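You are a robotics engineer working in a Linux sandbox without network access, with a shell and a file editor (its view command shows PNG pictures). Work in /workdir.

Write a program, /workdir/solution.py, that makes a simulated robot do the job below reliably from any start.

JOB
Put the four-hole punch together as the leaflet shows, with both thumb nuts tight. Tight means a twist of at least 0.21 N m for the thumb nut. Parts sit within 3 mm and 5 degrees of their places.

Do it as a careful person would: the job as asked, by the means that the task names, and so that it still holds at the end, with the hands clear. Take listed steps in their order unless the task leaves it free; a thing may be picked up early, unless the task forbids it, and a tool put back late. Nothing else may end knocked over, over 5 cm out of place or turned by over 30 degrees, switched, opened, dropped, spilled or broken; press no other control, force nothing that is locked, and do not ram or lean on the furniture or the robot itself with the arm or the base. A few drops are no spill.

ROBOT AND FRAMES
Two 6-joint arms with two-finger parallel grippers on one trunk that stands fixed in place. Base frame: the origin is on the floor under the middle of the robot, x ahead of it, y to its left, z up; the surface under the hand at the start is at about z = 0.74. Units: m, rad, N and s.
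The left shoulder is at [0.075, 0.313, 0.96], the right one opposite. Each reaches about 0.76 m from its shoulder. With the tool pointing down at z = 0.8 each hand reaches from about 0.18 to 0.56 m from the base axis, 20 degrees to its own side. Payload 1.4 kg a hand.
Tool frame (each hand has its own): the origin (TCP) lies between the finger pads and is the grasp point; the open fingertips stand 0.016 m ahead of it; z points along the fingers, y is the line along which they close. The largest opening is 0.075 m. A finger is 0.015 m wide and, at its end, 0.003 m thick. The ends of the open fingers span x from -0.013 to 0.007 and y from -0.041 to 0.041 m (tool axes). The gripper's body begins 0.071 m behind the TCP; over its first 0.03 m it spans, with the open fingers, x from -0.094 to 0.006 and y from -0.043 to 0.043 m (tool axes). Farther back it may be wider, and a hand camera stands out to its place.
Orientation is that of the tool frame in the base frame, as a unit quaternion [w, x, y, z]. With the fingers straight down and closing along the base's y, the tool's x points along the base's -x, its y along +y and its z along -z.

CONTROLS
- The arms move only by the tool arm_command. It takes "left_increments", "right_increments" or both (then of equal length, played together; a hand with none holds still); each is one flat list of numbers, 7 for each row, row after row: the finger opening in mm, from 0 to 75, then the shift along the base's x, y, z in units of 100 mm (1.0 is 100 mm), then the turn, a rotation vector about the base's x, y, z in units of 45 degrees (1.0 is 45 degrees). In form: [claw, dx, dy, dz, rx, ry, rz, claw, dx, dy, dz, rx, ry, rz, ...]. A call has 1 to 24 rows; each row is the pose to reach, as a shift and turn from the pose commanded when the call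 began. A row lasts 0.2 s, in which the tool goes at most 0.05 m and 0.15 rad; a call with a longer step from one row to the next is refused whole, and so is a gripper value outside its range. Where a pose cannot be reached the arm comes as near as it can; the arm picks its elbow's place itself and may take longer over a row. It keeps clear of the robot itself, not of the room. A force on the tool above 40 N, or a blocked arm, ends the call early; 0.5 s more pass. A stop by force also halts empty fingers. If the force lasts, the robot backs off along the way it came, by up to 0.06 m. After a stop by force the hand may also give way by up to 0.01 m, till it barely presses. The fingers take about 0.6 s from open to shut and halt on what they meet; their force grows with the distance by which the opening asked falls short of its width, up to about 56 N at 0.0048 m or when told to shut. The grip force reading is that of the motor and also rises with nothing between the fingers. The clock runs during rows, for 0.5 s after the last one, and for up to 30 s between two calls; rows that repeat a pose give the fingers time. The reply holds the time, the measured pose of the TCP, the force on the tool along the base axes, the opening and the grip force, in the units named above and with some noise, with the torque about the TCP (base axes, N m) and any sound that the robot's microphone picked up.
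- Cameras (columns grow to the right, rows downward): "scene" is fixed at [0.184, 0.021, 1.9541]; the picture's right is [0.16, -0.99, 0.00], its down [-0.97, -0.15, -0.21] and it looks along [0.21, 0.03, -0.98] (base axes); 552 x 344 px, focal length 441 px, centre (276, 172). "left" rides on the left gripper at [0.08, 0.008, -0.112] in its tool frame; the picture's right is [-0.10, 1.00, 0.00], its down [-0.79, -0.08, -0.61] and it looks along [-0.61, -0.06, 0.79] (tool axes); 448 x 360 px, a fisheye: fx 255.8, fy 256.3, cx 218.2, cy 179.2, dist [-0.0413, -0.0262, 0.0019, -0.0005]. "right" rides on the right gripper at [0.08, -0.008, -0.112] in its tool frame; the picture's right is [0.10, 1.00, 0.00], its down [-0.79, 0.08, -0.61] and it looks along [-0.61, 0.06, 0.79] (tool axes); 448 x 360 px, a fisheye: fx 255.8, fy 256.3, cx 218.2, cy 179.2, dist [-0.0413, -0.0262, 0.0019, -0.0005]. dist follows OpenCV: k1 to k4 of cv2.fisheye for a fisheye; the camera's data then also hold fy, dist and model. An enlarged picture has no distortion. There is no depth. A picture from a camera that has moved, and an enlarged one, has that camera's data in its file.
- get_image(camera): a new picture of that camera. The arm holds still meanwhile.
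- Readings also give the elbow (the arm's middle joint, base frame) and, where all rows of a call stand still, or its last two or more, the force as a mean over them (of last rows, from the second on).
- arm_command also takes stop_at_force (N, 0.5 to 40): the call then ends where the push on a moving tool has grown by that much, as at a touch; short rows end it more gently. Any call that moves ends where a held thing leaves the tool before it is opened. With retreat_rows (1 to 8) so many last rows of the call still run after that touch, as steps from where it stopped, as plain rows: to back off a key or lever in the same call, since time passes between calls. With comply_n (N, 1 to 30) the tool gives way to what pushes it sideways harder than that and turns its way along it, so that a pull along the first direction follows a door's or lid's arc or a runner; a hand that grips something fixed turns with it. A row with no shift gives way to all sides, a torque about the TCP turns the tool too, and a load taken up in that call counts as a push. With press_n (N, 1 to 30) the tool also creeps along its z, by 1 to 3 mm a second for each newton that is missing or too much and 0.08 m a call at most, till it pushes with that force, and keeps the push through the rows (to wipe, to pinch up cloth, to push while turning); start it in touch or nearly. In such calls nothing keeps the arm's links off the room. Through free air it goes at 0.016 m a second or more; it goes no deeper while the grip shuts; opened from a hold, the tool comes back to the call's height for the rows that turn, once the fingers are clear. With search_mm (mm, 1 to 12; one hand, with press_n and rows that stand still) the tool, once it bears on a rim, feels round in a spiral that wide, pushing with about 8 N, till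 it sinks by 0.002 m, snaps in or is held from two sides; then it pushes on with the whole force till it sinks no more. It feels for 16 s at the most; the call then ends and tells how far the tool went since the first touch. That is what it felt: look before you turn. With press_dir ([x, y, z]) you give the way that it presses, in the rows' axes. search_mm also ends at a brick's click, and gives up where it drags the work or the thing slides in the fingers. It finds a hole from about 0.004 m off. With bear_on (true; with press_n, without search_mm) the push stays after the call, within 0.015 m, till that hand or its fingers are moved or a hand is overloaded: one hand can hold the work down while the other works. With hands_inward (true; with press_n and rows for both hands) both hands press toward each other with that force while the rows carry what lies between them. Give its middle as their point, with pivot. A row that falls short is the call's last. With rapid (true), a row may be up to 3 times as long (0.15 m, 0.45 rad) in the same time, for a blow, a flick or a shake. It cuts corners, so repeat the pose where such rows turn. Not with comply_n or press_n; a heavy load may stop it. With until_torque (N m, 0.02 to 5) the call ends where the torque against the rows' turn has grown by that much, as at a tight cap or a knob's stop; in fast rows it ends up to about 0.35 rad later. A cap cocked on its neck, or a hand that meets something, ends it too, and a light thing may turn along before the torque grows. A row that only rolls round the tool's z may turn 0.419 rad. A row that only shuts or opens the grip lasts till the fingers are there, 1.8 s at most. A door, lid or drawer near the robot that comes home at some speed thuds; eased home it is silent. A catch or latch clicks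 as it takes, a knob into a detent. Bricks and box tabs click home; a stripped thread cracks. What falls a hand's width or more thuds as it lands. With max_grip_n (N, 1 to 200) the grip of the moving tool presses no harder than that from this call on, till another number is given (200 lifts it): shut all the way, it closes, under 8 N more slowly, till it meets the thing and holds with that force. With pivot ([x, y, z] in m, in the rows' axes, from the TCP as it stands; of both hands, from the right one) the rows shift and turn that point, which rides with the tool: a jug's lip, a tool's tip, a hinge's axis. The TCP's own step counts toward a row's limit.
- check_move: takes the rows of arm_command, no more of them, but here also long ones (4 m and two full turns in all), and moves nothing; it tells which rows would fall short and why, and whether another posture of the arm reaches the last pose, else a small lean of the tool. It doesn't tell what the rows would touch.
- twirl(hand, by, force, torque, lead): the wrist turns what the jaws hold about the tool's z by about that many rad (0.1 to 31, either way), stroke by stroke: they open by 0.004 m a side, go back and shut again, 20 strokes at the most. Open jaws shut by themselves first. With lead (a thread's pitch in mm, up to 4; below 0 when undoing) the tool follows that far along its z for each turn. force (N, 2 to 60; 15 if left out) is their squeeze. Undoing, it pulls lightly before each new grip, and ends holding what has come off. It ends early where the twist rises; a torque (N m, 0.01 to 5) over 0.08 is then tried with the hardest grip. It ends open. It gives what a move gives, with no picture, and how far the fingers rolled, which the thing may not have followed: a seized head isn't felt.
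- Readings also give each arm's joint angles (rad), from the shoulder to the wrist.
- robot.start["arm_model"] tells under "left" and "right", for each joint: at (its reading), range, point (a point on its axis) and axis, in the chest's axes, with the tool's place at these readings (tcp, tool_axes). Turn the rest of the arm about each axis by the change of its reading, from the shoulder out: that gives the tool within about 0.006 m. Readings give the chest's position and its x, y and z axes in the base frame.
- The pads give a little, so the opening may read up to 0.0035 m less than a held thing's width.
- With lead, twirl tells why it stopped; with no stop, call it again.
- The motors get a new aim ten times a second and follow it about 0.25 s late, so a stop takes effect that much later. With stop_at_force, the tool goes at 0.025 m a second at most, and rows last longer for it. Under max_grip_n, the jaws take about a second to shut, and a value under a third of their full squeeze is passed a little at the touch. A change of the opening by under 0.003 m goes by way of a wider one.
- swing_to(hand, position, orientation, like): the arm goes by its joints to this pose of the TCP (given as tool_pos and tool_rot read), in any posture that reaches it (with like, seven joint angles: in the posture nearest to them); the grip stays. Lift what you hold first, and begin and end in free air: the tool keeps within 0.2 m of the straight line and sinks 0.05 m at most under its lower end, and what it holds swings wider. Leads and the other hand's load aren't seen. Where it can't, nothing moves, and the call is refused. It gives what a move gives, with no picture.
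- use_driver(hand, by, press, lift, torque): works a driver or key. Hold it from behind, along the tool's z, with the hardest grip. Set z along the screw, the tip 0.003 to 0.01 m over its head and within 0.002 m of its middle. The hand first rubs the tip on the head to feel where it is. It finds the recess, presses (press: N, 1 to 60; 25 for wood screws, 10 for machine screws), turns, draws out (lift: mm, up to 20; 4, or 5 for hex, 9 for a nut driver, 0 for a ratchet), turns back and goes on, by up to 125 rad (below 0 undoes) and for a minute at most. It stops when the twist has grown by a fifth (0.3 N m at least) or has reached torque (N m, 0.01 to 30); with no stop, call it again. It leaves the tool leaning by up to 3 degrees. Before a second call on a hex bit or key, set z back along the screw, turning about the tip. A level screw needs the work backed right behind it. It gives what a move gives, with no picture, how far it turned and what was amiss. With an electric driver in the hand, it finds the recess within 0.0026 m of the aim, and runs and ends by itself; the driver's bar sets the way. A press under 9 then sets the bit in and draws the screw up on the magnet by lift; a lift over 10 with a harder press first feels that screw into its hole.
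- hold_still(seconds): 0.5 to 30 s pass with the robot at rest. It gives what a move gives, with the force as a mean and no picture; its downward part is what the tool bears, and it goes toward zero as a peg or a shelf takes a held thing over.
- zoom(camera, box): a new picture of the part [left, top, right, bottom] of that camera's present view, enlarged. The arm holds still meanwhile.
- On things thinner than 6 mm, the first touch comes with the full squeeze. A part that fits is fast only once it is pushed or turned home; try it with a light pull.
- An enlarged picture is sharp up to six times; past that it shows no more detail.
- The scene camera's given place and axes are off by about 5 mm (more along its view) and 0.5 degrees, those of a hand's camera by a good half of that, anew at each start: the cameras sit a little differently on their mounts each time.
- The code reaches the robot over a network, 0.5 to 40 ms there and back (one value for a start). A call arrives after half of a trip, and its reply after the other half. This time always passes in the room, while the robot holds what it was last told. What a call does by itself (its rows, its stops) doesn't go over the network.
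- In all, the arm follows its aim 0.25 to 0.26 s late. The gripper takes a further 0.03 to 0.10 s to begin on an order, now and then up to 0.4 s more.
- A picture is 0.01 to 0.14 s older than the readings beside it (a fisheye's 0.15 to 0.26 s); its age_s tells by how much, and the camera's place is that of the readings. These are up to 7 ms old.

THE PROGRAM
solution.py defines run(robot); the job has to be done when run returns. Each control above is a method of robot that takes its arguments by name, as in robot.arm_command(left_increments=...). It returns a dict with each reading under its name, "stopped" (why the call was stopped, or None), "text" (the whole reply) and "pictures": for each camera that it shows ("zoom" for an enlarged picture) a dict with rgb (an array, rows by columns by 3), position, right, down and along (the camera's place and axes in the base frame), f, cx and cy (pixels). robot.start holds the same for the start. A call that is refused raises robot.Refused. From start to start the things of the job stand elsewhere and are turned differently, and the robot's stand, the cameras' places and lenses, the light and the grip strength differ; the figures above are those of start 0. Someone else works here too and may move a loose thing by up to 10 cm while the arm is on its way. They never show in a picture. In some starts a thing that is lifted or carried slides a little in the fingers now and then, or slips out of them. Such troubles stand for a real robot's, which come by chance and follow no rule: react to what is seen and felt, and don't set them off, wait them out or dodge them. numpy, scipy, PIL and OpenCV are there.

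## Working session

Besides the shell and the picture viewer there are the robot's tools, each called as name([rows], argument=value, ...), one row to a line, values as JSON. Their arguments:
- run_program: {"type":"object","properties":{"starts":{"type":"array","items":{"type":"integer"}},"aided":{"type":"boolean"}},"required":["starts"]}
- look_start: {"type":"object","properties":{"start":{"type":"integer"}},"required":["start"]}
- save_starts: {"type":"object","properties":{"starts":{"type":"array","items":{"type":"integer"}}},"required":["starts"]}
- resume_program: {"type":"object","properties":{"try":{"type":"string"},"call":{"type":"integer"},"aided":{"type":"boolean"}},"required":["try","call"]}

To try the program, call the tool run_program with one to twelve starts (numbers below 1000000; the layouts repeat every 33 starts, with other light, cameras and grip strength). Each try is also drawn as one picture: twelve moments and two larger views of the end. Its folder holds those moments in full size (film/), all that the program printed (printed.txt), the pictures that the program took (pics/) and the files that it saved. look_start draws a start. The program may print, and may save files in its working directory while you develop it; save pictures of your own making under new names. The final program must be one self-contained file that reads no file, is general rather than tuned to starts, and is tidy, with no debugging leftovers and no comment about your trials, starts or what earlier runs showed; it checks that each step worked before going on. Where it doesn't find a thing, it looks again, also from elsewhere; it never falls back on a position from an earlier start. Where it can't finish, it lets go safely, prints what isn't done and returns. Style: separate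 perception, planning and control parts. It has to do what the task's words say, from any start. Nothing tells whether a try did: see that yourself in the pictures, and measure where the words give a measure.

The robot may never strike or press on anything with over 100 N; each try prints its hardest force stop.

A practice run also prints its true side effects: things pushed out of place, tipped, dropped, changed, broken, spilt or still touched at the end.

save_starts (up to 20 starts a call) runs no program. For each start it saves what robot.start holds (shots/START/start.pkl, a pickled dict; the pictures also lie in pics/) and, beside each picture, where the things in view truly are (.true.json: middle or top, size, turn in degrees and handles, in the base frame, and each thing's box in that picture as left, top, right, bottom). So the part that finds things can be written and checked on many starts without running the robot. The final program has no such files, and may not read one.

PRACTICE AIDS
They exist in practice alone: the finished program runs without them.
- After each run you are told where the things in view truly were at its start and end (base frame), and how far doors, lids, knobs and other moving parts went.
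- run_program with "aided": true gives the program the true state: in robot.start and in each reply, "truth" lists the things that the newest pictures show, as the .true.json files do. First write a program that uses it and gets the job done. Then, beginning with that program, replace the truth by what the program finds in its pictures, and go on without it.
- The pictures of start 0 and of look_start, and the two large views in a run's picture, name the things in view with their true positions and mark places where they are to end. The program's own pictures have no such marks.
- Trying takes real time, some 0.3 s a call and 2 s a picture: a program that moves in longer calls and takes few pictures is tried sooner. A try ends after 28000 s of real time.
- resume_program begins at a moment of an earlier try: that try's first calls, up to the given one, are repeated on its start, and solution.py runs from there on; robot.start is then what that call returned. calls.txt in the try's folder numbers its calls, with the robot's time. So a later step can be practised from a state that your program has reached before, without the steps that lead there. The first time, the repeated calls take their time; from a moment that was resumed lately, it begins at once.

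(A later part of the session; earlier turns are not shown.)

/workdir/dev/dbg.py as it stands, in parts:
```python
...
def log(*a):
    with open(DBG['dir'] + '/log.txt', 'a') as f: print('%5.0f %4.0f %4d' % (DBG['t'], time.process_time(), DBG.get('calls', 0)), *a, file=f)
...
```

```bash
cd /workdir && cat src/e_vclose.py
```

```text
from e_scene import *  #DBG


# =============================================================================
# Perception: close looks
# =============================================================================

def with_new_axis(thing, fitted):
    """The pose of a small part moved onto a fitted one, without spinning it about its axis."""
    axis, fitted = thing.place[:3, 2], Thing(thing.kind, fitted)
    flipped = thing.kind.reversible and axis @ fitted.place[:3, 2] < 0
    rotation = rotation_onto(axis, (-1 if flipped else 1) * fitted.place[:3, 2])
    return shift(fitted.bulk) @ pose(rotation) @ shift(-thing.bulk) @ thing.place


def close_guesses(views, thing, others):
    """Guesses at a loose small part in close views: as it was thought to lie, and then in all ways."""
    inspection = Inspection(views, others, [thing.corners[:, 2].min() - MM])
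    guess = inspection.with_axis(thing.kind, thing.place[:3, 2], thing.bulk)
    if guess:
        yield inspection.polish(guess, 0.15 if abs(thing.place[2, 2]) < 0.99 else 0.01)
    guesses = inspection.ranked(thing.bulk, [thing.kind], True)
    if guesses and guesses[0].plausible and np.linalg.norm(guesses[0].thing.bulk - thing.bulk) > 5 * MM:
        guesses = inspection.ranked(guesses[0].thing.bulk, [thing.kind], True)
    yield from guesses


def spring_near(view, spring, others):
    """Fit a spring by its wire near a pose; one that nearly lies or stands is taken to do so."""
    axis, steps = spring.place[:3, 2], np.arange(-14, 15) * 0.5 * MM
    flat = unit(axis * [1, 1, 0]) if abs(axis[2]) < 0.2 else np.sign(axis[2]) * UP if abs(axis[2]) > 0.995 else axis
    place = shift(spring.bulk) @ pose(rotation_onto(axis, flat)) @ shift(-spring.bulk) @ spring.place
    lean = 0.05 if flat is axis else 0.01
    return locate_coil([view], place, [lean, lean, 0.1, 0.001, 0.001, 0.0003], grid(steps, steps, [0]), others)


def part_near(view, part, others):
    """Fit a small part in a view, near a pose."""
    if part.kind is SPRING:
        return spring_near(view, part, others)
    lean = 0.01 if abs(part.place[2, 2]) > 0.995 else 0.05
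    return locate([view], part.shape, part.place, [lean, lean, 0.01, 0.003, 0.003, 0.001], 3 * MM, others)


def small_part_closely(views, thing, others):
    """The pose of a loose small part, as the last of some close views shows it; None if it isn't there."""
    for some in (views, views[-1:]):
        fits, spring = [], thing.kind is SPRING
        for guess in close_guesses(some, thing, others):
            if spring or guess.plausible:
                fit = part_near(views[-1], guess.thing, others)
                fits.append((fit.share + (0 if spring else 0.1 * guess.evidence / CLEAR_EVIDENCE[thing.kind]), fit))
                log('  close', len(some), 't%.0f %.0f c%.2f e%.2f fit %.2f' % (np.degrees(guess.thing.tilt), guess.evidence, guess.colour, guess.edges, fit.share))  #DBG
                if fit.share > (0.8 if spring else 0.72) and (spring or guess.clear):
                    break
        _, fit = max(fits + [(0, part_near(views[-1], thing, others))] * spring, key=lambda pair: pair[0], default=(0, None))
        if fit and fit.share > 0.54:
            return with_new_axis(thing, fit.place)
    return None


def bar_closely(views, thing, others):
    """The pose of a loose bar, followed from view to view; None if it isn't there."""
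    place, lean = thing.place, 0.01 if thing.tilt < 0.02 else 0.04
    for view, reach in zip(views, (10 * MM, 3 * MM)):
        fit = locate([view], thing.shape, place, [lean, lean, 0.03, reach, reach, 0.003], reach, others, 3 * reach)
        log(' bar %.2f %.0f' % (fit.share, fit.length * 1e3), twist_between(place, fit.place) * 1e3)  #DBG
        if fit.share < 0.55:
            return None
        place = fit.place
    return place


def spring_in_hand(views, held):
    """Fit a held spring; its turns mislead as to its distance, so it is only moved across the line of sight."""
    ray = unit(held.bulk - views[0].eye)
    nearer = np.r_[np.cross(held.bulk - held.place[:3, 3], ray), ray] / (0.2 * MM)
    shifts = 0.5 * MM * grid(np.arange(-10, 11), np.arange(-2, 3)) @ [unit(np.cross([0, 1, 0], ray)), [0, 1, 0]]
    best = None
    for swing in (0, 0.15, -0.15, 0.3, -0.3, 0.45, -0.45):
        prior = np.diag(1 / np.square([0.005, 0.05 if swing else 0.006, 0.005, 0.003, 0.001, 0.003]))
        place = shift(held.bulk) @ pose(about(1, swing)) @ shift(-held.bulk) @ held.place
        fit = locate_coil(views, place, prior + np.outer(nearer, nearer), shifts)
        best = fit if best is None or fit.share > best.share + 0.08 else best
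        if best.share > 0.75:
            break
    return best


def pose_in_hand(shot, held):
    """Fit a held part, expected at a pose in the tool frame; it may have slid and swung between the pads."""
    hand = Gripper.finger_pieces(shot.opening + 2 * MM) + Gripper.BODY.pieces[:1]
    views = [View(picture, shot.model.mount, hand=hand) for picture in shot.pictures]
    if held.kind is SPRING:
        fit = spring_in_hand(views, held); show('held', views, [Thing(held.kind, fit.place)], '%.2f' % fit.share); return fit  #DBG
        return spring_in_hand(views, held)
    fit = locate(views, held.shape, held.place, [0.01, 0.05, 0.02, 0.003, 0.001, 0.003], 4 * MM, level=False)
    if fit.share < 0.75:
        slides = np.arange(-6, 7) * 2 * MM
        swings = np.arange(-6, 7) * (0.09 if held.kind.small else 0.025)
        twists = grid([0], swings, [0], slides, [0], slides)
        centred = shift(held.bulk) @ pose(turn(twists[:, :3]), twists[:, 3:]) @ shift(-held.bulk) @ held.place
        scores = edge_scores(views, held.shape, held.place, twist_between(held.place, centred), 2 * MM)
        scores *= 1 - 0.1 * np.square(twists / np.abs(twists).max(0).clip(MM)).sum(1)
        fits = [refine(views, held.shape, place, [0.01, 0.15, 0.02, 0.004, 0.001, 0.004], 2 * MM)
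                for place in centred[np.argsort(-scores)[:8]]]
        best = max(fits, key=lambda other: other.share)
        log(' in hand wide %.2f -> %.2f' % (fit.share, best.share), twist_between(held.place, best.place) * 1e3)  #DBG
        fit = best if best.share > fit.share + 0.1 else fit
    show('held', views, [Thing(held.kind, fit.place)], '%.2f' % fit.share)  #DBG
    return fit


def main_axis(thing):
    """The two ends of a bar, or of a small part's axis."""
    half = [0, 0, thing.shape.height / 2] if thing.kind.small else [STUDS[1] * MM, 0, 0]
    return carry(thing.place, thing.shape.middle + np.outer([-1, 1], half))


def locate_punch(views, shape, place, reach, hiding=()):
    """Fit the punch near a pose.

    Many of its edges also fit where it lies farther along its length or the line of sight, so such poses are tried too.
    """
    spread = [0.005, 0.005, 1.5 * reach, reach, reach, 0.003]
    fit = locate(views, shape, place, spread, reach, hiding)
    slides = np.outer(np.arange(-20, 21) * 1.5 * MM, np.r_[0, 0, 0, fit.place[:3, 0]])
    best = slides[edge_scores(views, shape, fit.place, slides, 1.5 * MM, hiding).argmax()]
    if np.linalg.norm(best) > 2 * MM:
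        other = locate(views, shape, twisted(fit.place, best), spread, 3 * MM, hiding)
        log(' slid %.2f -> %.2f' % (fit.share, other.share), best[3:] * 1e3)  #DBG
        fit = other if other.share > fit.share + 0.04 else fit
    for _ in range(3):
        starts = shift(np.outer(np.arange(-2, 3) * 4 * MM, views[0].camera[:3, 2])) @ fit.place
        other = max((refine(views, shape, start, spread, 2 * MM, hiding) for start in starts), key=lambda some: some.share)
        if other.share < fit.share + 0.02:
            break
        log(' ray %.2f -> %.2f' % (fit.share, other.share), twist_between(fit.place, other.place) * 1e3)  #DBG
        fit = other
    return fit


def colour_match(views, part):
    """How well the colours where the thick piece of a small part would be agree with it, from -1 to 1."""
    seen = np.concatenate([view.materials[view.silhouette(part.pieces[-1:]) & ~view.masked] for view in views])
    return LOOKS[part.kind][-1][seen].sum() / max(1, len(seen))


def sits_like(part, seated):
    """Whether a part lies as it does on its seat, as nearly as pictures can tell."""
    misses = main_axis(part) - main_axis(seated)
    lean = angle_between(part.place[:3, 2], seated.place[:3, 2])
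    return np.abs(misses[:, 2]).max() < 2.7 * MM and np.linalg.norm(misses.mean(0)[:2]) < 3 * MM and lean < 0.12


def on_or_off_seat(views, seated, others, heights):
    """Fit a part that should lie on its seat, but may lean, or stand beside it or at one of some heights over it."""
    shape, seat = seated.shape, seated.place
    spread = [0.1, 0.1, 0.02] + [0.004] * 3
    if seated.kind is SPRING:
        steps = np.arange(-4, 5) * 0.5 * MM
        fit = locate_coil(views, seat, [0.03, 0.03, 0.1] + [0.002] * 3, grid(steps, steps, [0]), others)
        if fit.share > 0.62 and sits_like(Thing(SPRING, fit.place), seated):
            return fit
    fit = refine(views, shape, seat, spread, 2 * MM, others)
    if fit.share > 0.72 and sits_like(Thing(seated.kind, fit.place), seated):
        return fit
    if seated.kind.small:
        leans = [np.zeros(3)] + [tilt * about(2, yaw)[:, 0] for tilt in (0.2, 0.45) for yaw in np.arange(8) * np.pi / 4]
        shifts = grid([0], [0], [0], *[np.arange(-5, 6) * 2 * MM] * 2, heights)
        trials = [(seat @ pose(turn(lean)), shifts) for lean in leans]
    else:
        first, second, across = grid(heights, heights, np.arange(-3, 4) * 2 * MM).T
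        twists = np.outer((first - second) / np.ptp(STUDS) / MM, np.eye(6)[1])
        twists[:, 4], twists[:, 5] = across, (first + second) / 2
        trials = [(seat @ pose(about(0, roll)), twists) for roll in (0, -0.15, 0.15)]
    starts = []
    for place, twists in trials:
        scores = edge_scores(views, shape, place, twists, 2 * MM, others)
        starts += [(scores[index], twisted(place, twists[index])) for index in np.argsort(-scores)[:2]]
    starts.sort(key=lambda start: -start[0])

    def merit(some):
        return some.share + (0.3 * colour_match(views, Thing(seated.kind, some.place)) if seated.kind.small else 0)

    other = max((refine(views, shape, place, spread, 2 * MM, others) for _, place in starts[:8]), key=merit)
    log(' seat wide %.2f -> %.2f' % (fit.share, other.share), twist_between(seat, fit.place) * 1e3, twist_between(seat, other.place) * 1e3)  #DBG
    return other if merit(other) > merit(fit) + 0.06 else fit
```

```bash
cd /workdir && cat src/e_scene.py
```

```text
from d_calib import *  #DBG


# =============================================================================
# Perception: finding the things on the table
# =============================================================================

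# The spread of a pose that is known to lie flat at its height.
LEVEL = np.array([1e-4, 1e-4, 0.05, 0.01, 0.01, 1e-5])


class Chart:
    """A grid over the table, seen from above: rows run along x, columns along y."""

    CORNER, SIZE = np.array([0.10, -0.80]), np.array([0.76, 1.60])

    def __init__(self, cell):
        self.cell = cell
        self.shape = tuple(np.round(self.SIZE / cell).astype(int))

    def point(self, index):
        """The x and y of a cell given by its flat index."""
        return self.CORNER + np.stack(np.unravel_index(index, self.shape), -1) * self.cell

    def pixels(self, points):
        return ((np.asarray(points)[..., :2] - self.CORNER) / self.cell)[..., ::-1]

    def disc(self, radius):
        steps = np.arange(-int(radius / self.cell), int(radius / self.cell) + 1) * self.cell
        return (np.hypot(*np.meshgrid(steps, steps)) <= radius).astype(np.uint8)

    def votes(self, sheets, height):
        """How many pictures show each material in each cell of the level plane at that height."""
        plane = np.array([[0, self.cell, self.CORNER[0]], [self.cell, 0, self.CORNER[1]],
                          [0, 0, TABLE + height], [0, 0, 1]])
        one_vote = np.eye(8, dtype=np.uint8).view(np.uint64)[:, 0]
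        total = np.zeros(self.shape, np.uint64)
        for sheet in sheets:
            warp = sheet.lens @ inverse(sheet.shot.tool @ sheet.shot.model.mount)[:3] @ plane
            total += one_vote[cv2.warpPerspective(sheet.materials, warp, self.shape[::-1],
                                                  flags=cv2.WARP_INVERSE_MAP | cv2.INTER_NEAREST)]
        return total.view(np.uint8).reshape(self.shape + (8,)).astype(np.float32)

    def shares(self, sheets, height, doubt=0.01):
        """The share of the pictures that show each material, less where there are few."""
        votes = self.votes(sheets, height)
        return votes / (votes[..., BARE:].sum(2, keepdims=True) + doubt)

    def match(self, share, box, yaws, within=True):
        """The level pose, within a mask, at which a rectangle is best filled by a share and best stands out."""
        steps = np.arange(-0.21, 0.2101, self.cell)
        best = (-np.inf, None)
        near_robot = int((0.2 - self.CORNER[0]) / self.cell)
        for yaw in yaws:
            local = grid(steps, steps) @ about(2, yaw)[:2, :2]
            outside = (np.abs(local - box[:2].mean(1)) - np.diff(box[:2])[:, 0] / 2).max(1)
            inner, rim = outside < 0, (outside >= 0) & (outside < 14 * MM)
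            kernel = np.float32(inner / inner.sum() - 0.7 * rim / rim.sum()).reshape(len(steps), -1)
            response = cv2.filter2D(share, -1, kernel, borderType=cv2.BORDER_REPLICATE) * within
            response[:near_robot] = 0
            if response.max() > best[0]:
                best = (response.max(), on_table(*self.point(response.argmax()), yaw))
        return best


class Relief:
    """The height of all things over the table, widened by each of a few clearances."""

    CLEARANCES = np.array([0, 2, 4, 6, 10, 14, 20]) * MM

    def __init__(self, things):
        self.chart = Chart(2 * MM)
        heights = np.full(self.chart.shape, TABLE, np.float32)
        pieces = [(piece[:, 2].max() + (3 * MM if thing.kind.small and not thing.seated else 0), piece)
                  for thing in things for piece in thing.pieces]
        for top, piece in sorted(pieces, key=lambda pair: pair[0]):
            paint_hull(heights, self.chart.pixels(piece), float(top))
        self.layers = np.array([cv2.dilate(heights, self.chart.disc(c + 1e-6)).ravel() for c in self.CLEARANCES])

    def depths(self, poses, points):
        """For each layer and pose, how far the deepest of the points lies under the relief."""
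        x, y, z = np.moveaxis(np.float32(poses[:, :3, :3]) @ np.float32(points.T) + np.float32(poses[:, :3, 3:]), 1, 0)
        rows, columns = (np.clip((values - low) / self.chart.cell + 0.5, 0, size - 1).astype(np.int32)
                         for values, low, size in zip((x, y), self.chart.CORNER, self.chart.shape))
        cells = rows * self.chart.shape[1] + columns
        return np.array([(layer[cells] - z).max(1) for layer in self.layers])

    def room(self, model, tools, opening):
        """The clearance around the hand at each tool pose; below zero where it would touch."""
        fingers = self.depths(tools, Gripper.finger_skin(opening)) < -1.2 * MM
        body = self.depths(tools, Gripper.body_skin(model.mount)) < -4 * MM
        return np.r_[-MM, self.CLEARANCES][(fingers[:-2] & body[2:]).sum(0)]

    def blocks_view(self, model, tools, height):
        """Whether something hides the grasp point of each tool pose from the camera, raised by a height."""
        eyes = raised(tools @ model.mount, height)[:, :3, 3]
        parts = np.linspace(0.15, 1, 12)[:, None, None]
        points = (parts * eyes + (1 - parts) * tools[:, :3, 3]).reshape(-1, 3)
        return (self.depths(shift(points), np.zeros((1, 3)))[2] > 0).reshape(len(parts), -1).any(0)


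@dataclass
class Sheet:
    """The materials in one picture, less those that known things account for."""

    shot: Shot
    lens: np.ndarray
    materials: np.ndarray


def sheets_of(shots, known=()):
    return [Sheet(shot, np.array([[view.focal, 0, view.centre[0]], [0, view.focal, view.centre[1]], [0, 0, 1]]),
                  view.unexplained(known)) for shot in shots for view in shot.views()]


def align_wrist(model, shots):
    """Find the wrist's offsets roughly: those at which the pictures agree best on the coloured things."""
    chart, sheets = Chart(7 * MM), sheets_of(shots)

    def agreement(offsets):
        model.errors = model.USUAL.copy()
        model.errors[3:6] = offsets
        model.errors[9:12] -= model.miss_in_middle(model.errors)
        votes = chart.votes(sheets, 12 * MM)
        coloured = votes[..., BLUE:STEEL]
        return (coloured * (coloured - 1)).sum() / (1 + ((votes[..., BARE:].sum(2) - 1) * coloured.sum(2)).sum())

    best = np.zeros(3)
    for joint, step, count in ((0, 0.03, 7), (1, 0.02, 5), (2, 0.02, 5), (0, 0.012, 3), (1, 0.01, 2), (2, 0.01, 2)):
        best = max(best + np.outer(np.arange(-count, count + 1) * step, np.eye(3)[joint]), key=agreement)
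    agreement(best)


def spot_large(shots, kind, known, materials=(), heights=(0,), table=None, count=1):
    """Rough places for a bar or a rack by its colour, the likeliest first.

    It may show other materials too, lie at one of several heights, and have to lie on a mask of the table.
    """
    chart, box, sheets = Chart(6 * MM), kind.shape.boxes[0], sheets_of(shots, known)
    within = True if table is None else cv2.erode(cv2.resize(np.uint8(table), chart.shape[::-1]), chart.disc(13 * MM))
    shares = [chart.shares(sheets, height + 0.7 * box[2, 1], 0.3)[..., [kind.materials[0], *materials]].sum(2)
              for height in heights]
    alike = [thing for thing in known if thing.kind.materials[0] == kind.materials[0]]
    for _ in range(count):
        for share, thing in itertools.product(shares, alike):
            paint_hull(share, chart.pixels(thing.pieces[0]), 0)
        score, place = max((chart.match(share, box, np.radians(np.arange(-90, 90, 3)), within) for share in shares),
                           key=lambda match: match[0])
        log('spot', kind.name, '%.2f' % score, place[:2, 3] * 1e3, '%.0f' % np.degrees(yaw_of(place)))  #DBG
        if score < 0.3:
            return
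        alike.append(Thing(kind, place))
        yield Thing(kind, place)


def end_for_end(thing):
    """The pose of a bar turned round within its own outline."""
    middle = shift(thing.shape.middle)
    return thing.place @ middle @ pose(about(2, np.pi)) @ inverse(middle)


def sight(shots, things, reach, swing=0.0):
    """Find bars and racks by their edges in each shot that shows enough of them."""
    sightings = []
    for shot in shots:
        for thing in things:
            views = [view.crop(thing.bounds, reach + 0.2 * swing) for view in shot.views() if view.takes_in(thing)]
            others = [other for other in things if other is not thing]
            if sum(Trace.of(view, thing.shape, thing.place, others).lengths.sum() for view in views) > 350:
                fit = locate(views, thing.shape, thing.place, [0.02] * 3 + [reach] * 3, reach, others, swing)
                if fit.share > 0.45:
                    sightings.append(Sighting.of(shot.model, shot.posture, thing, views[0].camera, fit))
    return sightings


def best_reading(shots, choices, others=()):
    """Of several things that fill one outline, the one whose holes the pictures show."""
    scores = np.zeros(len(choices))
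    nudges = grid([0], [0], [0], *[[-1.5 * MM, 0, 1.5 * MM]] * 2, [0])
    for view in views_of(shots):
        view = view.crop(choices[0].bounds, 5 * MM)
        for index, thing in enumerate(choices):
            holes = Shape(rims=thing.shape.rims / MM)
            length = Trace.of(view, holes, thing.place, others).lengths.sum()
            if length > 20:
                scores[index] += length * (edge_scores([view], holes, thing.place, nudges, MM, others).max() - 0.3)
    log('reading', [t.kind.name for t in choices], scores)  #DBG
    return choices[scores.argmax()]


def right_way_round(shots, thing, kinds, others):
    ways = [Thing(kind, place) for kind in kinds for place in (thing.place, end_for_end(thing))]
    return best_reading(shots, ways, others)


def find_coloured_bars(models, shots, known):
    """Find the three bars that stand out by their colour, and calibrate the arms by them."""
    bars = []
    for kind in (BASE, BED, HANDLE):
        bars += spot_large(shots, kind, known + bars)
    calibrate(models, sight(shots, bars, 18 * MM, 0.04))
    for bar in bars:
        if not bar.kind.reversible:
            bar.place = right_way_round(shots, bar, [bar.kind], [other for other in bars if other is not bar]).place
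    calibrate(models, sight(shots, bars, 5 * MM))
    return bars


def resting(thing, others):
    """The pose in which a thing, let fall straight down, lies lowest on the table and the others."""
    middle = thing.middle
    level = shift(middle) @ pose(rotation_onto(thing.place[:3, 2], UP)) @ shift(-middle) @ thing.place
    leans = np.zeros((1, 3)) if thing.kind.small else grid(np.arange(-3, 4) * 0.1, np.arange(-30, 31) * 0.01, [0])
    places = shift(middle) @ pose(turn(leans @ level[:3, :3].T)) @ shift(-middle) @ level
    depths = Relief(others).depths(places, thing.shape.skin)[1]
    best = (depths + 10 * MM * np.abs(leans[:, 0])).argmin()
    return raised(places[best], depths[best])


def find_bar(shots, kind, known, table, heights=np.arange(4) * 20 * MM, hints=()):
    """Find one bar, which may lie on other things or near one of some hinted poses; None if it isn't seen."""
    spread, fits = [0.1, 0.05, 0.05, 0.01, 0.01, 0.005], []
    for place in hints:
        views = best_views(shots, carry(place, kind.shape.middle), 0.22, 6)
        fits.append(locate(views, kind.shape, place, spread, 10 * MM, known, level=False))
    for bar in spot_large(shots, kind, known, heights=heights, table=table, count=4):
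        views = best_views(shots, bar.middle, 0.22, 6)
        flat = locate(views, bar.shape, bar.place, LEVEL, 12 * MM, known, 0.04)
        if np.mean([other.contains(carry(flat.place, bar.shape.skin), 0) for other in known], 1).max() < 0.1:
            fits.append(replace(flat, share=flat.share + 0.05))
        for reach in (12 * MM, 5 * MM) if len(heights) > 1 else ():
            fits.append(locate(views, bar.shape, resting(bar, known), spread, reach, known, 3 * reach, reach > 5 * MM))
            bar.place = fits[-1].place
        if any(fit.share > 0.6 for fit in fits):
            break
    fit = max(fits, key=lambda fit: fit.share, default=None)
    if fit: log('bar fits', ['%.2f' % f.share for f in fits], fit.place[:3, 3] * 1e3); show('bar', best_views(shots, fit.place[:3, 3], 0.22, 3), [Thing(kind, fit.place)])  #DBG
    if fit is None or fit.share < 0.35:
        return None
    bar = Thing(kind, fit.place)
    return bar if kind.reversible else right_way_round(shots, bar, [kind], known)


def find_punch(shots, parts, others, table):
    """The pose of the base, first of the parts, with the rest of them on it; None if it isn't seen."""
    punch = as_one(parts)
    materials = [part.kind.materials[0] for part in parts[1:] if not part.kind.small]
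    seen = next(spot_large(shots, BASE, others, materials, table=table), None)
    views = best_views(shots, (seen or parts[0]).middle, 0.25, 6)
    places = [punch.place] + ([] if seen is None else [seen.place, end_for_end(seen)])
    fits = [locate(views, punch.shape, place, LEVEL, 15 * MM, others, 0.04) for place in places]
    fit = max(fits, key=lambda fit: fit.share)
    log('punch fits', ['%.2f' % f.share for f in fits], twist_between(punch.place, fit.place) * 1e3)  #DBG
    return fit.place if fit.share > 0.3 else None


def find_racks(shots, known):
    racks = []
    while len(racks) < 2 and (rack := next(spot_large(shots, DIE_RACK, known + racks), None)):
        views = best_views(shots, rack.middle, 0.15, 6)
        rack.place = refine(views, Shape([PLATE]), rack.place, LEVEL, 6 * MM, known).place
        racks.append(right_way_round(shots, rack, (DIE_RACK, PIN_RACK), known))
    return racks


def find_leaflet(shots, known):
    """Find the leaflet by the red bars in its lowest row of pictures, then by its lines."""
    chart = Chart(6 * MM)
    share = np.ascontiguousarray(chart.shares(sheets_of(shots, known), 47 * MM, 0.5)[..., RED])
    score, place = chart.match(share, np.array([[16, 38], [-177, 85]]) * MM, np.radians(np.arange(-30, 31, 3)))
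    views = best_views(shots, carry(place, [0.04, 0, 0.07]), 0.35, 5, known)
    fit = locate(views, LEAFLET.shape, place @ LEAFLET_LEAN, LEVEL, 70 * MM, known, 0.15)
    log('leaflet %.2f %.2f' % (score, fit.share), place[:2, 3] * 1e3, fit.place[:2, 3] * 1e3, '%.0f' % np.degrees(yaw_of(fit.place)))  #DBG
    return Thing(LEAFLET, fit.place) if fit.share > 0.35 else None


def bare_table(shots):
    """A mask, on the finest chart, of where the table top is."""
    chart = Chart(8 * MM)
    bare = np.uint8(chart.shares(sheets_of(shots), 0, 0.5)[..., BARE] > 0.6)
    _, labels, sizes, _ = cv2.connectedComponentsWithStats(cv2.morphologyEx(bare, cv2.MORPH_OPEN, chart.disc(16 * MM)))
    top = np.zeros(Chart(2 * MM).shape, np.uint8)
    paint_hull(top, 4 * np.argwhere(labels == 1 + sizes[1:, cv2.CC_STAT_AREA].argmax())[:, ::-1], 1)
    return top > 0


def best_views(shots, point, radius, count, others=()):
    """The views that show a point in the most detail, cropped to a radius around it."""
    around = point + grid(*[[-8 * MM, 8 * MM]] * 2, [0])
    ranked = []
    for view in views_of(shots):
        if view.local(point)[2] > 0.05 and view.shows(view.project(around)).all():
            hidden = np.zeros(len(around), bool)
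            for other in others:
                if np.linalg.norm(other.middle - point) < 0.25:
                    hidden |= other.hides(around, view.eye)
            size = np.linalg.norm(point - view.eye) / view.focal
            ranked.append((size * (1 + 2 * hidden.mean()), len(ranked), view))
    return [view.crop([point], radius) for _, _, view in sorted(ranked)[:count]]


# -- small parts ----------------------------------------------------------------

# How much each material at a pixel speaks for a piece of a small part; bright steel mirrors what is near.
LOOKS_MIRROR = np.array([0, 0, 0, -0.1, -0.1, -0.05, 0.6, 0])
LOOKS_STEEL = np.array([0, -0.1, 0, -0.5, -0.5, -0.3, 1, 0.1])
LOOKS_BLACK = np.array([0, -0.8, 0.4, -1, -1, -1, 0.4, 1])
LOOKS_BRASS = np.array([0, -1, -1, 1, -1, -0.3, -0.7, -0.3])
LOOKS_WIRE = np.array([0, -0.3, -0.5, 1, -0.5, 0, -0.3, 0])
LOOKS = {DIE: (LOOKS_MIRROR, LOOKS_STEEL), COLLAR: (LOOKS_BLACK,), NUT: (LOOKS_BRASS, LOOKS_BRASS),
         SPRING: (LOOKS_WIRE,), PIN: (LOOKS_MIRROR, LOOKS_BLACK)}
SUNK_IN_SEAT = {DIE: 7 * MM, SPRING: 3 * MM, PIN: 14 * MM}
CLEAR_EVIDENCE = {DIE: 220, COLLAR: 450, NUT: 700, SPRING: 250, PIN: 200}


def tipped_axes(kind):
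    """Directions in which the axis of a small part can point when it leans or lies."""
    tilts = {PIN: (30, 45, 58, 70, 82, 110), DIE: (22, 50, 90, 110, 150), NUT: (20, 42, 90, 138, 160)}.get(kind, (22, 50, 90))
    axes = []
    for tilt in np.radians(tilts):
        count = round((36 if kind is PIN else 14) * np.sin(tilt))
        axes += [about(2, yaw) @ about(1, tilt) @ UP for yaw in np.arange(count) * 2 * np.pi / count]
    return axes


@dataclass
class Guess:
    """A small part that may rest on a floor, the evidence for it, and by how many pixels each view disagrees."""

    thing: Thing
    floor: float
    evidence: float
    colour: float
    edges: float
    nudges: list

    @property
    def plausible(self):
        evidence, edges = (58, 0.14) if self.thing.kind is SPRING else (85, 0.3)
        return self.clear or (self.evidence > evidence and self.edges > edges and self.colour > 0.19)

    @property
    def clear(self):
        return self.evidence > CLEAR_EVIDENCE[self.thing.kind] and self.edges > 0.5


class Inspection:
    """Weighs what a few views show at one spot against the known kinds of small part."""

    STEP = 1.2 * MM
    OFFSETS = grid(*[np.arange(-8, 9)] * 2)

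    def __init__(self, views, others, floors=()):
        self.views, self.floors = views, list(floors)
        self.others = [other for other in others if any(view.takes_in(other) for view in views)]
        self.materials = [view.unexplained(self.others) for view in views]

    def maps(self, view, materials, thing):
        """For each offset across a view: the area of fitting colour and the length of fitting edge.

        Beside each stands the most that it could be; all are in millimetres.
        """
        size = view.pixel_size(thing.middle)
        step, pieces = self.STEP / size, thing.pieces
        corner = view.project(thing.middle) - 32 * step
        canvas = np.zeros((65, 65), np.uint8)
        for index in np.argsort([-np.linalg.norm(piece.mean(0) - view.eye) for piece in pieces]):
            paint_hull(canvas, (view.project(pieces[index]) - corner) / step, int(index) + 1)
        rows, columns = np.nonzero(cv2.erode(canvas, np.ones((2, 2), np.uint8)))
        looks = np.array(LOOKS[thing.kind])[canvas[rows, columns] - 1] * (self.STEP / MM) ** 2
        moves = self.OFFSETS[:, None] * step
        pixels = np.float32(corner + (np.c_[columns, rows] - 0.5) * step) + np.float32(moves)
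        seen = cv2.remap(materials, pixels, None, cv2.INTER_NEAREST, borderValue=HIDDEN)
        trace = Trace.of(view, thing.shape, thing.place, self.others).thinned(120)
        edges = trace.support(trace.pixels + moves, self.STEP) if len(trace.points) else 0 * moves[:, 0, 0]
        return np.stack(np.broadcast_arrays(looks[np.arange(len(rows)), seen].sum(1), looks.max(1).sum(),
                                            edges * size / MM, trace.lengths.sum() * size / MM), -1)

    def weigh(self, thing, floor, shifts):
        """The best of some shifts for a thing; each view may be off by a little."""
        weight = 1.0 if thing.kind is SPRING else 4.0
        lowest = thing.corners[:, 2].min() + shifts[:, 2] - floor
        total = -1500 * np.maximum(lowest, 0) - 50000 * np.maximum(-lowest - 1.5 * MM, 0)
        choices = []
        for view, materials in zip(self.views, self.materials):
            maps = self.maps(view, materials, thing)
            step = self.STEP / view.pixel_size(thing.middle)
            moves = (view.project(thing.middle + shifts) - view.project(thing.middle)) / step
            nudges = self.OFFSETS - moves[:, None]
            scores = maps @ [1, 0, weight, -0.33 * weight] - 12 * np.square(nudges).sum(2)
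            total += scores.max(1) / len(self.views)
            choices.append((maps[scores.argmax(1)], nudges[np.arange(len(shifts)), scores.argmax(1)] * step))
        best = total.argmax()
        colour, area, edges, length = sum(maps[best] for maps, _ in choices) + 1e-9
        return Guess(Thing(thing.kind, shift(shifts[best]) @ thing.place), floor, total[best], colour / area,
                     edges / length, [nudges[best] for _, nudges in choices])

    def polish(self, guess, tilt):
        """Fit a guess to the edges; the tilt is how freely its axis may turn."""
        thing = guess.thing
        views = [view.nudged(nudge) for view, nudge in zip(self.views, guess.nudges)]
        fit = refine(views, thing.shape, thing.place, [tilt] * 3 + [0.002, 0.002, 0.001], 1.5 * MM, self.others)
        return self.weigh(Thing(thing.kind, fit.place), guess.floor, np.zeros((1, 3)))

    def with_axis(self, kind, axis, point):
        """The best guess for a part that rests with its bulk near a point; None if that is too high or low."""
        bottom, top = kind.shape.cylinders[-1, 2:4]
        place = pose(rotation_onto(UP, axis), point) @ shift([0, 0, -(bottom + top) / 2])
        floors = [floor for other in self.others for floor in other.floors_under(point, SUNK_IN_SEAT.get(kind))]
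        steps, guesses = np.arange(-3, 4) * 2 * MM, []
        for floor in [TABLE] + [floor for floor in floors + self.floors if floor > TABLE + 8 * MM]:
            clear = carry(place, kind.shape.corners)[:, 2].min() - floor
            if (abs(axis[2]) > 0.99 and floor == TABLE) or -10 * MM < clear < 15 * MM:
                guesses.append(self.weigh(Thing(kind, raised(place, -clear)), floor,
                                          grid(steps, steps, np.arange(3) * 2.5 * MM)))
        guesses = [guess for guess in guesses if not any(other.fills(guess.thing.bulk) for other in self.others)]
        return max(guesses, key=lambda guess: guess.evidence, default=None)

    def propped(self, thing):
        """Whether a part that leans has something to lean on."""
        if abs(thing.place[2, 2]) < 0.35:
            return True
        return any(other.contains(thing.corners, 4 * MM).any() for other in self.others)

    def ranked(self, point, kinds, thorough=False):
        """Guesses at a small part near a point, the likeliest first; one that clearly stands is rarely doubted."""
        standing = [self.with_axis(kind, axis, point) for kind in kinds
                    for axis in ([UP] if kind.reversible else [UP, -UP])]
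        guesses = [self.polish(guess, 0.01) for guess in standing if guess]
        best = max(guesses, key=lambda guess: guess.evidence, default=None)
        if best and best.edges > 0.15 and best.evidence > -20 and (thorough or not best.clear):
            tipped = [self.with_axis(kind, axis, point) for kind in kinds for axis in tipped_axes(kind)]
            for guess in sorted(filter(None, tipped), key=lambda guess: -guess.evidence)[:6]:
                guess = self.polish(self.polish(guess, 0.15), 0.15)
                guess.evidence -= 15 if self.propped(guess.thing) else 150
                guesses.append(guess)
        return sorted(guesses, key=lambda guess: -guess.evidence)


def blobs(shots, known):
    """Points where the pictures agree on a small patch that nothing known accounts for.

    Each comes with its clearness and the kinds of part that have its colour, the clearest first.
    """
    chart, sheets, found = Chart(3 * MM), sheets_of(shots, known), []
    heights = np.array([6, 12, 17, 23, 31, 43, 50, 61]) * MM
    palettes = ((STEEL, (DIE, COLLAR)), (BLACK, (COLLAR, PIN, DIE)), (YELLOW, (NUT, SPRING)))
    core, ring = chart.disc(6.5 * MM), chart.disc(27 * MM) - np.pad(chart.disc(18 * MM), 3)
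    kernel = np.float32(np.pad(core, 7) / core.sum() - 1.6 * ring / ring.sum())
    layers = [chart.shares(sheets, height, 1.0) for height in heights]
    for material, kinds in palettes:
        stack = np.array([cv2.filter2D(layer[..., material], -1, kernel) for layer in layers])
        response = stack.max(0)
        for index in np.flatnonzero((response > 0.2) & (response == cv2.dilate(response, chart.disc(12 * MM)))):
            height = heights[stack.reshape(len(heights), -1)[:, index].argmax()]
            found.append((response.flat[index], np.r_[chart.point(index), TABLE + height], kinds))
    return sorted(found, key=lambda blob: -blob[0])


def find_small_parts(shots, known, wanted, chances):
    """The small parts that the shots show besides the known things; wanted counts them by kind.

    The chances, on the finest chart, tell how likely a part is at each place.
    """
    found, open_kinds, misses = [], dict(wanted), 0
    solid = [thing for thing in known if thing.kind not in (DIE_RACK, PIN_RACK)]
    for clearness, point, kinds in blobs(shots, known):
        kinds, parts = [kind for kind in kinds if open_kinds.get(kind)], [thing for _, thing in found]
        column, row = Chart(2 * MM).pixels(point).astype(int)
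        chance = chances[row, column]
        if not (kinds and chance) or any(part.contains(point[None], 5 * MM)[0] for part in parts) or any(
                thing.contains(point[None], 0)[0] for thing in solid):
            continue
        views = best_views(shots, point, 55 * MM, 4, known + parts)
        guesses = Inspection(views, known + parts).ranked(point, kinds) if len(views) > 1 else []
        guess = guesses[0] if guesses and guesses[0].plausible else None
        if len(views) > 1: log('blob %.2f' % clearness, (point - TABLE * UP) * 1e3, len(views), 'OK' if guess else '--', ' | '.join('%s t%.0f %.0f c%.2f e%.2f' % (g.thing.kind.name, np.degrees(g.thing.tilt), g.evidence, g.colour, g.edges) for g in guesses[:3]))  #DBG
        if guess:
            found.append((guess.evidence * clearness * chance, guess.thing))
            open_kinds[guess.thing.kind] -= guess.evidence * chance > 0.6 * CLEAR_EVIDENCE[guess.thing.kind]
        misses += guess is None
        if misses > 40:
            break
    found.sort(key=lambda pair: -pair[0])
    return [thing for kind, count in wanted.items() for thing in [part for _, part in found if part.kind is kind][:count]]
```

```bash
cd /workdir && cat > /tmp/refs.py <<'EOF'
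import re,glob,sys
for f in sorted(glob.glob('/workdir/runs/04[12]_start*/log.txt')):
    kind=None; out=[]
    for l in open(f):
        if 'PICK' in l:
            kind = 'guide' if 'guide' in l else 'handle' if 'handle' in l else None
            if kind: out.append('\n   '+kind+':')
            done=False
        if kind and ' done ' in l: kind=None
        if kind and ' ref ' in l:
            m=l.split(' ref ')[1].strip()
            nums=re.findall(r'-?\d+\.?\d*',m)
            out.append('(%s %s: %s %s %s)'%(nums[0],nums[1],nums[5],nums[6],nums[7]))
        if kind and 'settled' in l: out.append('*')
    print(f.split('/')[-2], ''.join(o if o.startswith('\n') else ' '+o for o in out)[:700])
EOF
python3 /tmp/refs.py
```

```text
041_start1 
   guide: (0.72 3271: 0.1 1.4 0.6) (1.00 711: -0.4 -1.1 -0.9) * (0.91 1567: 1.8 -1.5 -0.4) (0.82 2513: 0.7 2.3 -1.3)
041_start11 
   guide: (0.79 3212: 1.8 -0.2 -1.4) (1.00 741: 0.5 0. 2.4) * (0.88 980: -1.1 0.7 -0.5) (0.95 1809: 1. -3. -2.)
041_start14 
   guide: (0.83 5511: -1. 3. 1.3) (1.00 568: 1. 0. 0.8) * (0.96 1028: -0.4 -0.9 -0.7) (0.91 1845: -0.4 0.9 -0.1)
041_start16 
   guide: (0.77 3683: -0.8 -0.4 1.1) (1.00 750: 0.2 0.6 -0.1) * (0.82 1470: 2.4 -1.1 -1.8) (0.68 2436: 7.8 2.4 -0.3)
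041_start17 
   guide: (0.86 3261: 3.2 2.1 0.6) (1.00 726: -1.1 0. 1.2) * (0.97 1007: -1.6 0.4 0.4) (0.96 1778: 2.3 -0.3 0.1)
041_start18 
   guide: (0.78 3321: 2.5 1.3 -1.8) (1.00 728: -0.1 0.1 1.9) * (0.97 985: -0.9 0.7 -0.4) (0.87 1814: 0.5 -2.2 -1.2)
041_start19 
   guide: (0.84 4095: 2.6 1.4 1.9) (1.00 421: -0.7 0.1 -0.1) * (0.98 1032: -0.5 1. -0.2) (0.95 1748: -0.2 -1. 0.1)
041_start2 
   guide: (0.85 3115: 1.5 0.8 1.1) (1.00 580: -0.3 -0. 0.8) * (0.93 1036: -0.1 1. 0.4) (0.90 1843: 0.7 -0.6 -0.6)
041_start50 
   guide: (0.85 3177: 2.1 2. 1.2) (1.00 746: -0.4 -3. -0.3) * (0.95 977: -0.5 3.9 -0.3) (0.95 1776: 0. -2.7 2.5)
041_start7 
   guide: (0.87 4406: -0. 3.9 0.8) (1.00 258: 0.2 0.1 -0.3) * (0.98 1034: -0.4 0.4 1.2) (0.97 1771: 1.3 -3.5 -0.9)
041_start83 
   guide: (0.86 3495: 0.5 1.8 0.8) (1.00 751: 0.7 -0.1 1.) * (0.97 1101: -0.3 -1.2 0.1) (0.97 1803: 1.3 0.1 0.2)
041_start9 
   guide: (0.82 3527: 1.7 0.1 -0.5) (1.00 765: -0.1 0.1 1.2) * (0.86 1062: -0.9 1.2 0.2) (0.84 1791: 0.5 -2.1 -0.9)
042_start20 
   guide: (0.81 4166: 0.7 1.9 -0.2) (1.00 745: 1.8 -0. 0.8) * (0.94 1077: -0.3 -1. -0.) (0.77 1998: -1.6 0.7 -1.4)
   handle: (0.67 4264: -1.1 1.8 1.2) (1.00 50: -2.4 -3.4 -6.7) * (1.00 142: -0.3 17.7 -9.5) * (1.00 204: 6.6 20.2 5.) * (1.00 210: 0.4 7.1 0.9) * (1.00 131: 0.5 23.9 -3.) * (0.98 156: 0.3 -3.7 -2.) * (1.00 209: 1.3 0. 0.4) * (0.99 197: 0.4 0. 0.1) * (0.72 1340: 1.5 0.7 -0.8) (0.62 1561: 0.3 -1.3 -0.5)
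   handle: (0.75 4216: 0.7 2.8 -1.9) (0.99 434: 0.9 -0. 1.8) * (1.00 200: 0.8 -0.1 0.3) *
042_start21 
   guide: (0.89 3622: 1.4 0.6 1.) (1.00 730: 0.4 -0. -0.9) * (0.92 1030: -0.9 1.5 0.3) (0.86 1887: -0.3 -0.5 0.1)
   handle:
   handle:
   handle: (0.80 3442: 0.7 2.3 0.6) (1.00 418: -0.3 -0. -0.5) * (1.00 397: 0. -0.1 0.1) * (1.00 416: 0.5 -0.2 -1.8) * (0.99 1188: 0.5 2.6 -2.5) (0.86 3088: -0.9 -4.1 0.3)
042_start22 
   guide: (0.72 4604: -0.2 2.3 0.1) (0.90 409: -20.9 -17.1 5.7) * (1.00 378: -2.2 -1.6 2.9) * (1.00 441: -0.2 0.3 -2.2) * (0.99 452: 0.2 -0.2 0.1) * (0.88 471: 0.5 -0.2 -4.5) * (0.97 1102: 3. 2. -2.6) (0.50 2667: 25.5 11.7 -4.9)
   guide: (0.71 4596: 0.6 2.1 0.3) (0.83 529: -4.8 -3.2 5.) * (0.91 1075: 3.1 3.7 -3.9) (0.75 2537: 3.2 -0.9 -0.4)
042_start23 
   guide: (0.85 5594: 1.3 -1.5 -0.6) (1.00 439: -0. -0. -0.) * (0.97 1084: -0.9 -0.2 0.4) (0.83 2595: 0.7 0.8 0.9)
   handle: (0.80 3605: 1.2 -2.9 -0.2) (0.00 0: 0. 0. 0.) * (0.00 0: 0. 0. 0.) * (0.00 0: 0. 0. 0.) * (0.00 0: 0. 0. 0.) * (0.00 0: 0. 0. 0.) * (0.00 0: 0. 0. 0.) * (0.00 0: 0. 0. 0.) * (0.00 0: 0. 0. 0.) * (0.77 1742: 2.2 -1.9 -1.) (0.68 1493: 0.5 1. 0.6)
   handle: (0.80 5564: 1.2 -1.7 -1.) (1.00 436: 0.4 0.4 -0.9) * (1.00 430: -0.3 -0.2 -2.2) * (1.00 435: 0.6 0.6 -2.) * (1.00 436: -0.4 -0.3 -1.9) * (1.00 438: -0. -0. -1.8) * (1.00 419: 0. 0. -1.8) * (1.00 423: 0.1 0.2 -1.8) * (0.99 545: -3.6 2.6 -1.) (0.68 4457: 3.4 -1. -1.5)
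042_start24 
   guide: (0.85 3980: 0.8 1.7 -0.8) (1.00 711: 0.6 -3.1 1.9) * (0.90 1027: 0. 1.2 0.4) (0.89 2009: -0.2 0.8 -2.4)
042_start25 
   guide: (0.80 4248: 1.8 1.8 0.2) (1.00 772: 0.6 0.1 0.9) * (0.92 1120: -0.3 -1. 0.5) (0.80 2048: 1.3 0.1 -2.2)
   handle: (0.74 4583: 1.2 2.6 1.2) (1.00 248: -0.1 0.1 0.1) * (0.99 435: 0.2 0. 0.6) * (0.99 1112: 0.3 -3.4 0.5) (0.81 3479: 0.4 0.1 -1.8)
042_start26 
   guide: (0.81 3943: -0.5 0.2 -0.7) (1.00 726: 0.6 0. 2.4) * (0.92 1040: -1.7 0.1 -0.) (0.89 1947: 2.5 -1.1 -0.6)
   handle: (0.76 3771: -2.1 1.9 0.3) (1.00 426: 0.8 0. 0.9) * (0.99 1155: 0.4 -1.3 0.5) (0.79 3467: 0.9 0.5 -1.)
042_start27 
   guide: (0.83 4009: 2.3 1. 1.1) (1.00 774: -0.1 0.1 0.1) * (0.97 1115: -0.9 0.6 0.2) (0.90 1989: 0.6 -1.4 0.1)
   handle: (0.79 3938: 0.8 1.2 2.2) (1.00 254: 0.6 0.1 -0.4) * (0.99 1139: 0.3 -1.1 -0.5) (0.85 3506: -0. 0.7 0.6)
042_start28 
042_start29 
   guide: (0.80 4502: 2. 3.2 1.9) (1.00 442: -0.8 -0.1 1.3) * (0.97 1036: -1.3 0.1 -0.1) (0.90 1891: 1.9 -1.7 1.)
   handle: (0.78 3631: 0.7 4.2 0.9) (0.00 0: 0. 0. 0.) * (0.00 0: 0. 0. 0.) * (0.99 483: -2.1 -3.5 0.7) (0.75 3389: 5. 0.4 -1.8)
042_start30 
   guide: (0.86 4003: 1.5 0.6 -0.8) (0.98 782: -0.1 0. 1.3) * (0.95 999: -1. 0.5 0.2) (0.88 2055: 1.4 -1.5 -2.2)
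   handle: (0.77 4085: 0.9 -1. -1.) (1.00 450: -0.8 0.1 1.7) * (0.99 1220: 0.1 1.4 -0.4) (0.82 3594: 0.2 -1.5 -1.8)
042_start31 
   guide: (0.83 4429: 0.2 2.8 -1.1) (1.00 738: 1.3 -0. 0.8) * (0.95 1064: -1.4 -0.2 -0.6) (0.89 1890: 0.3 -2.4 1.7)
   handle: (0.79 4314: -0.5 3.6 -0.4) (1.00 242: 0.5 -0.2 -0.4) * (0.99 1086: 1.5 -1.4 0.1) (0.83 3275: 0.3 -1. 0.5)
```

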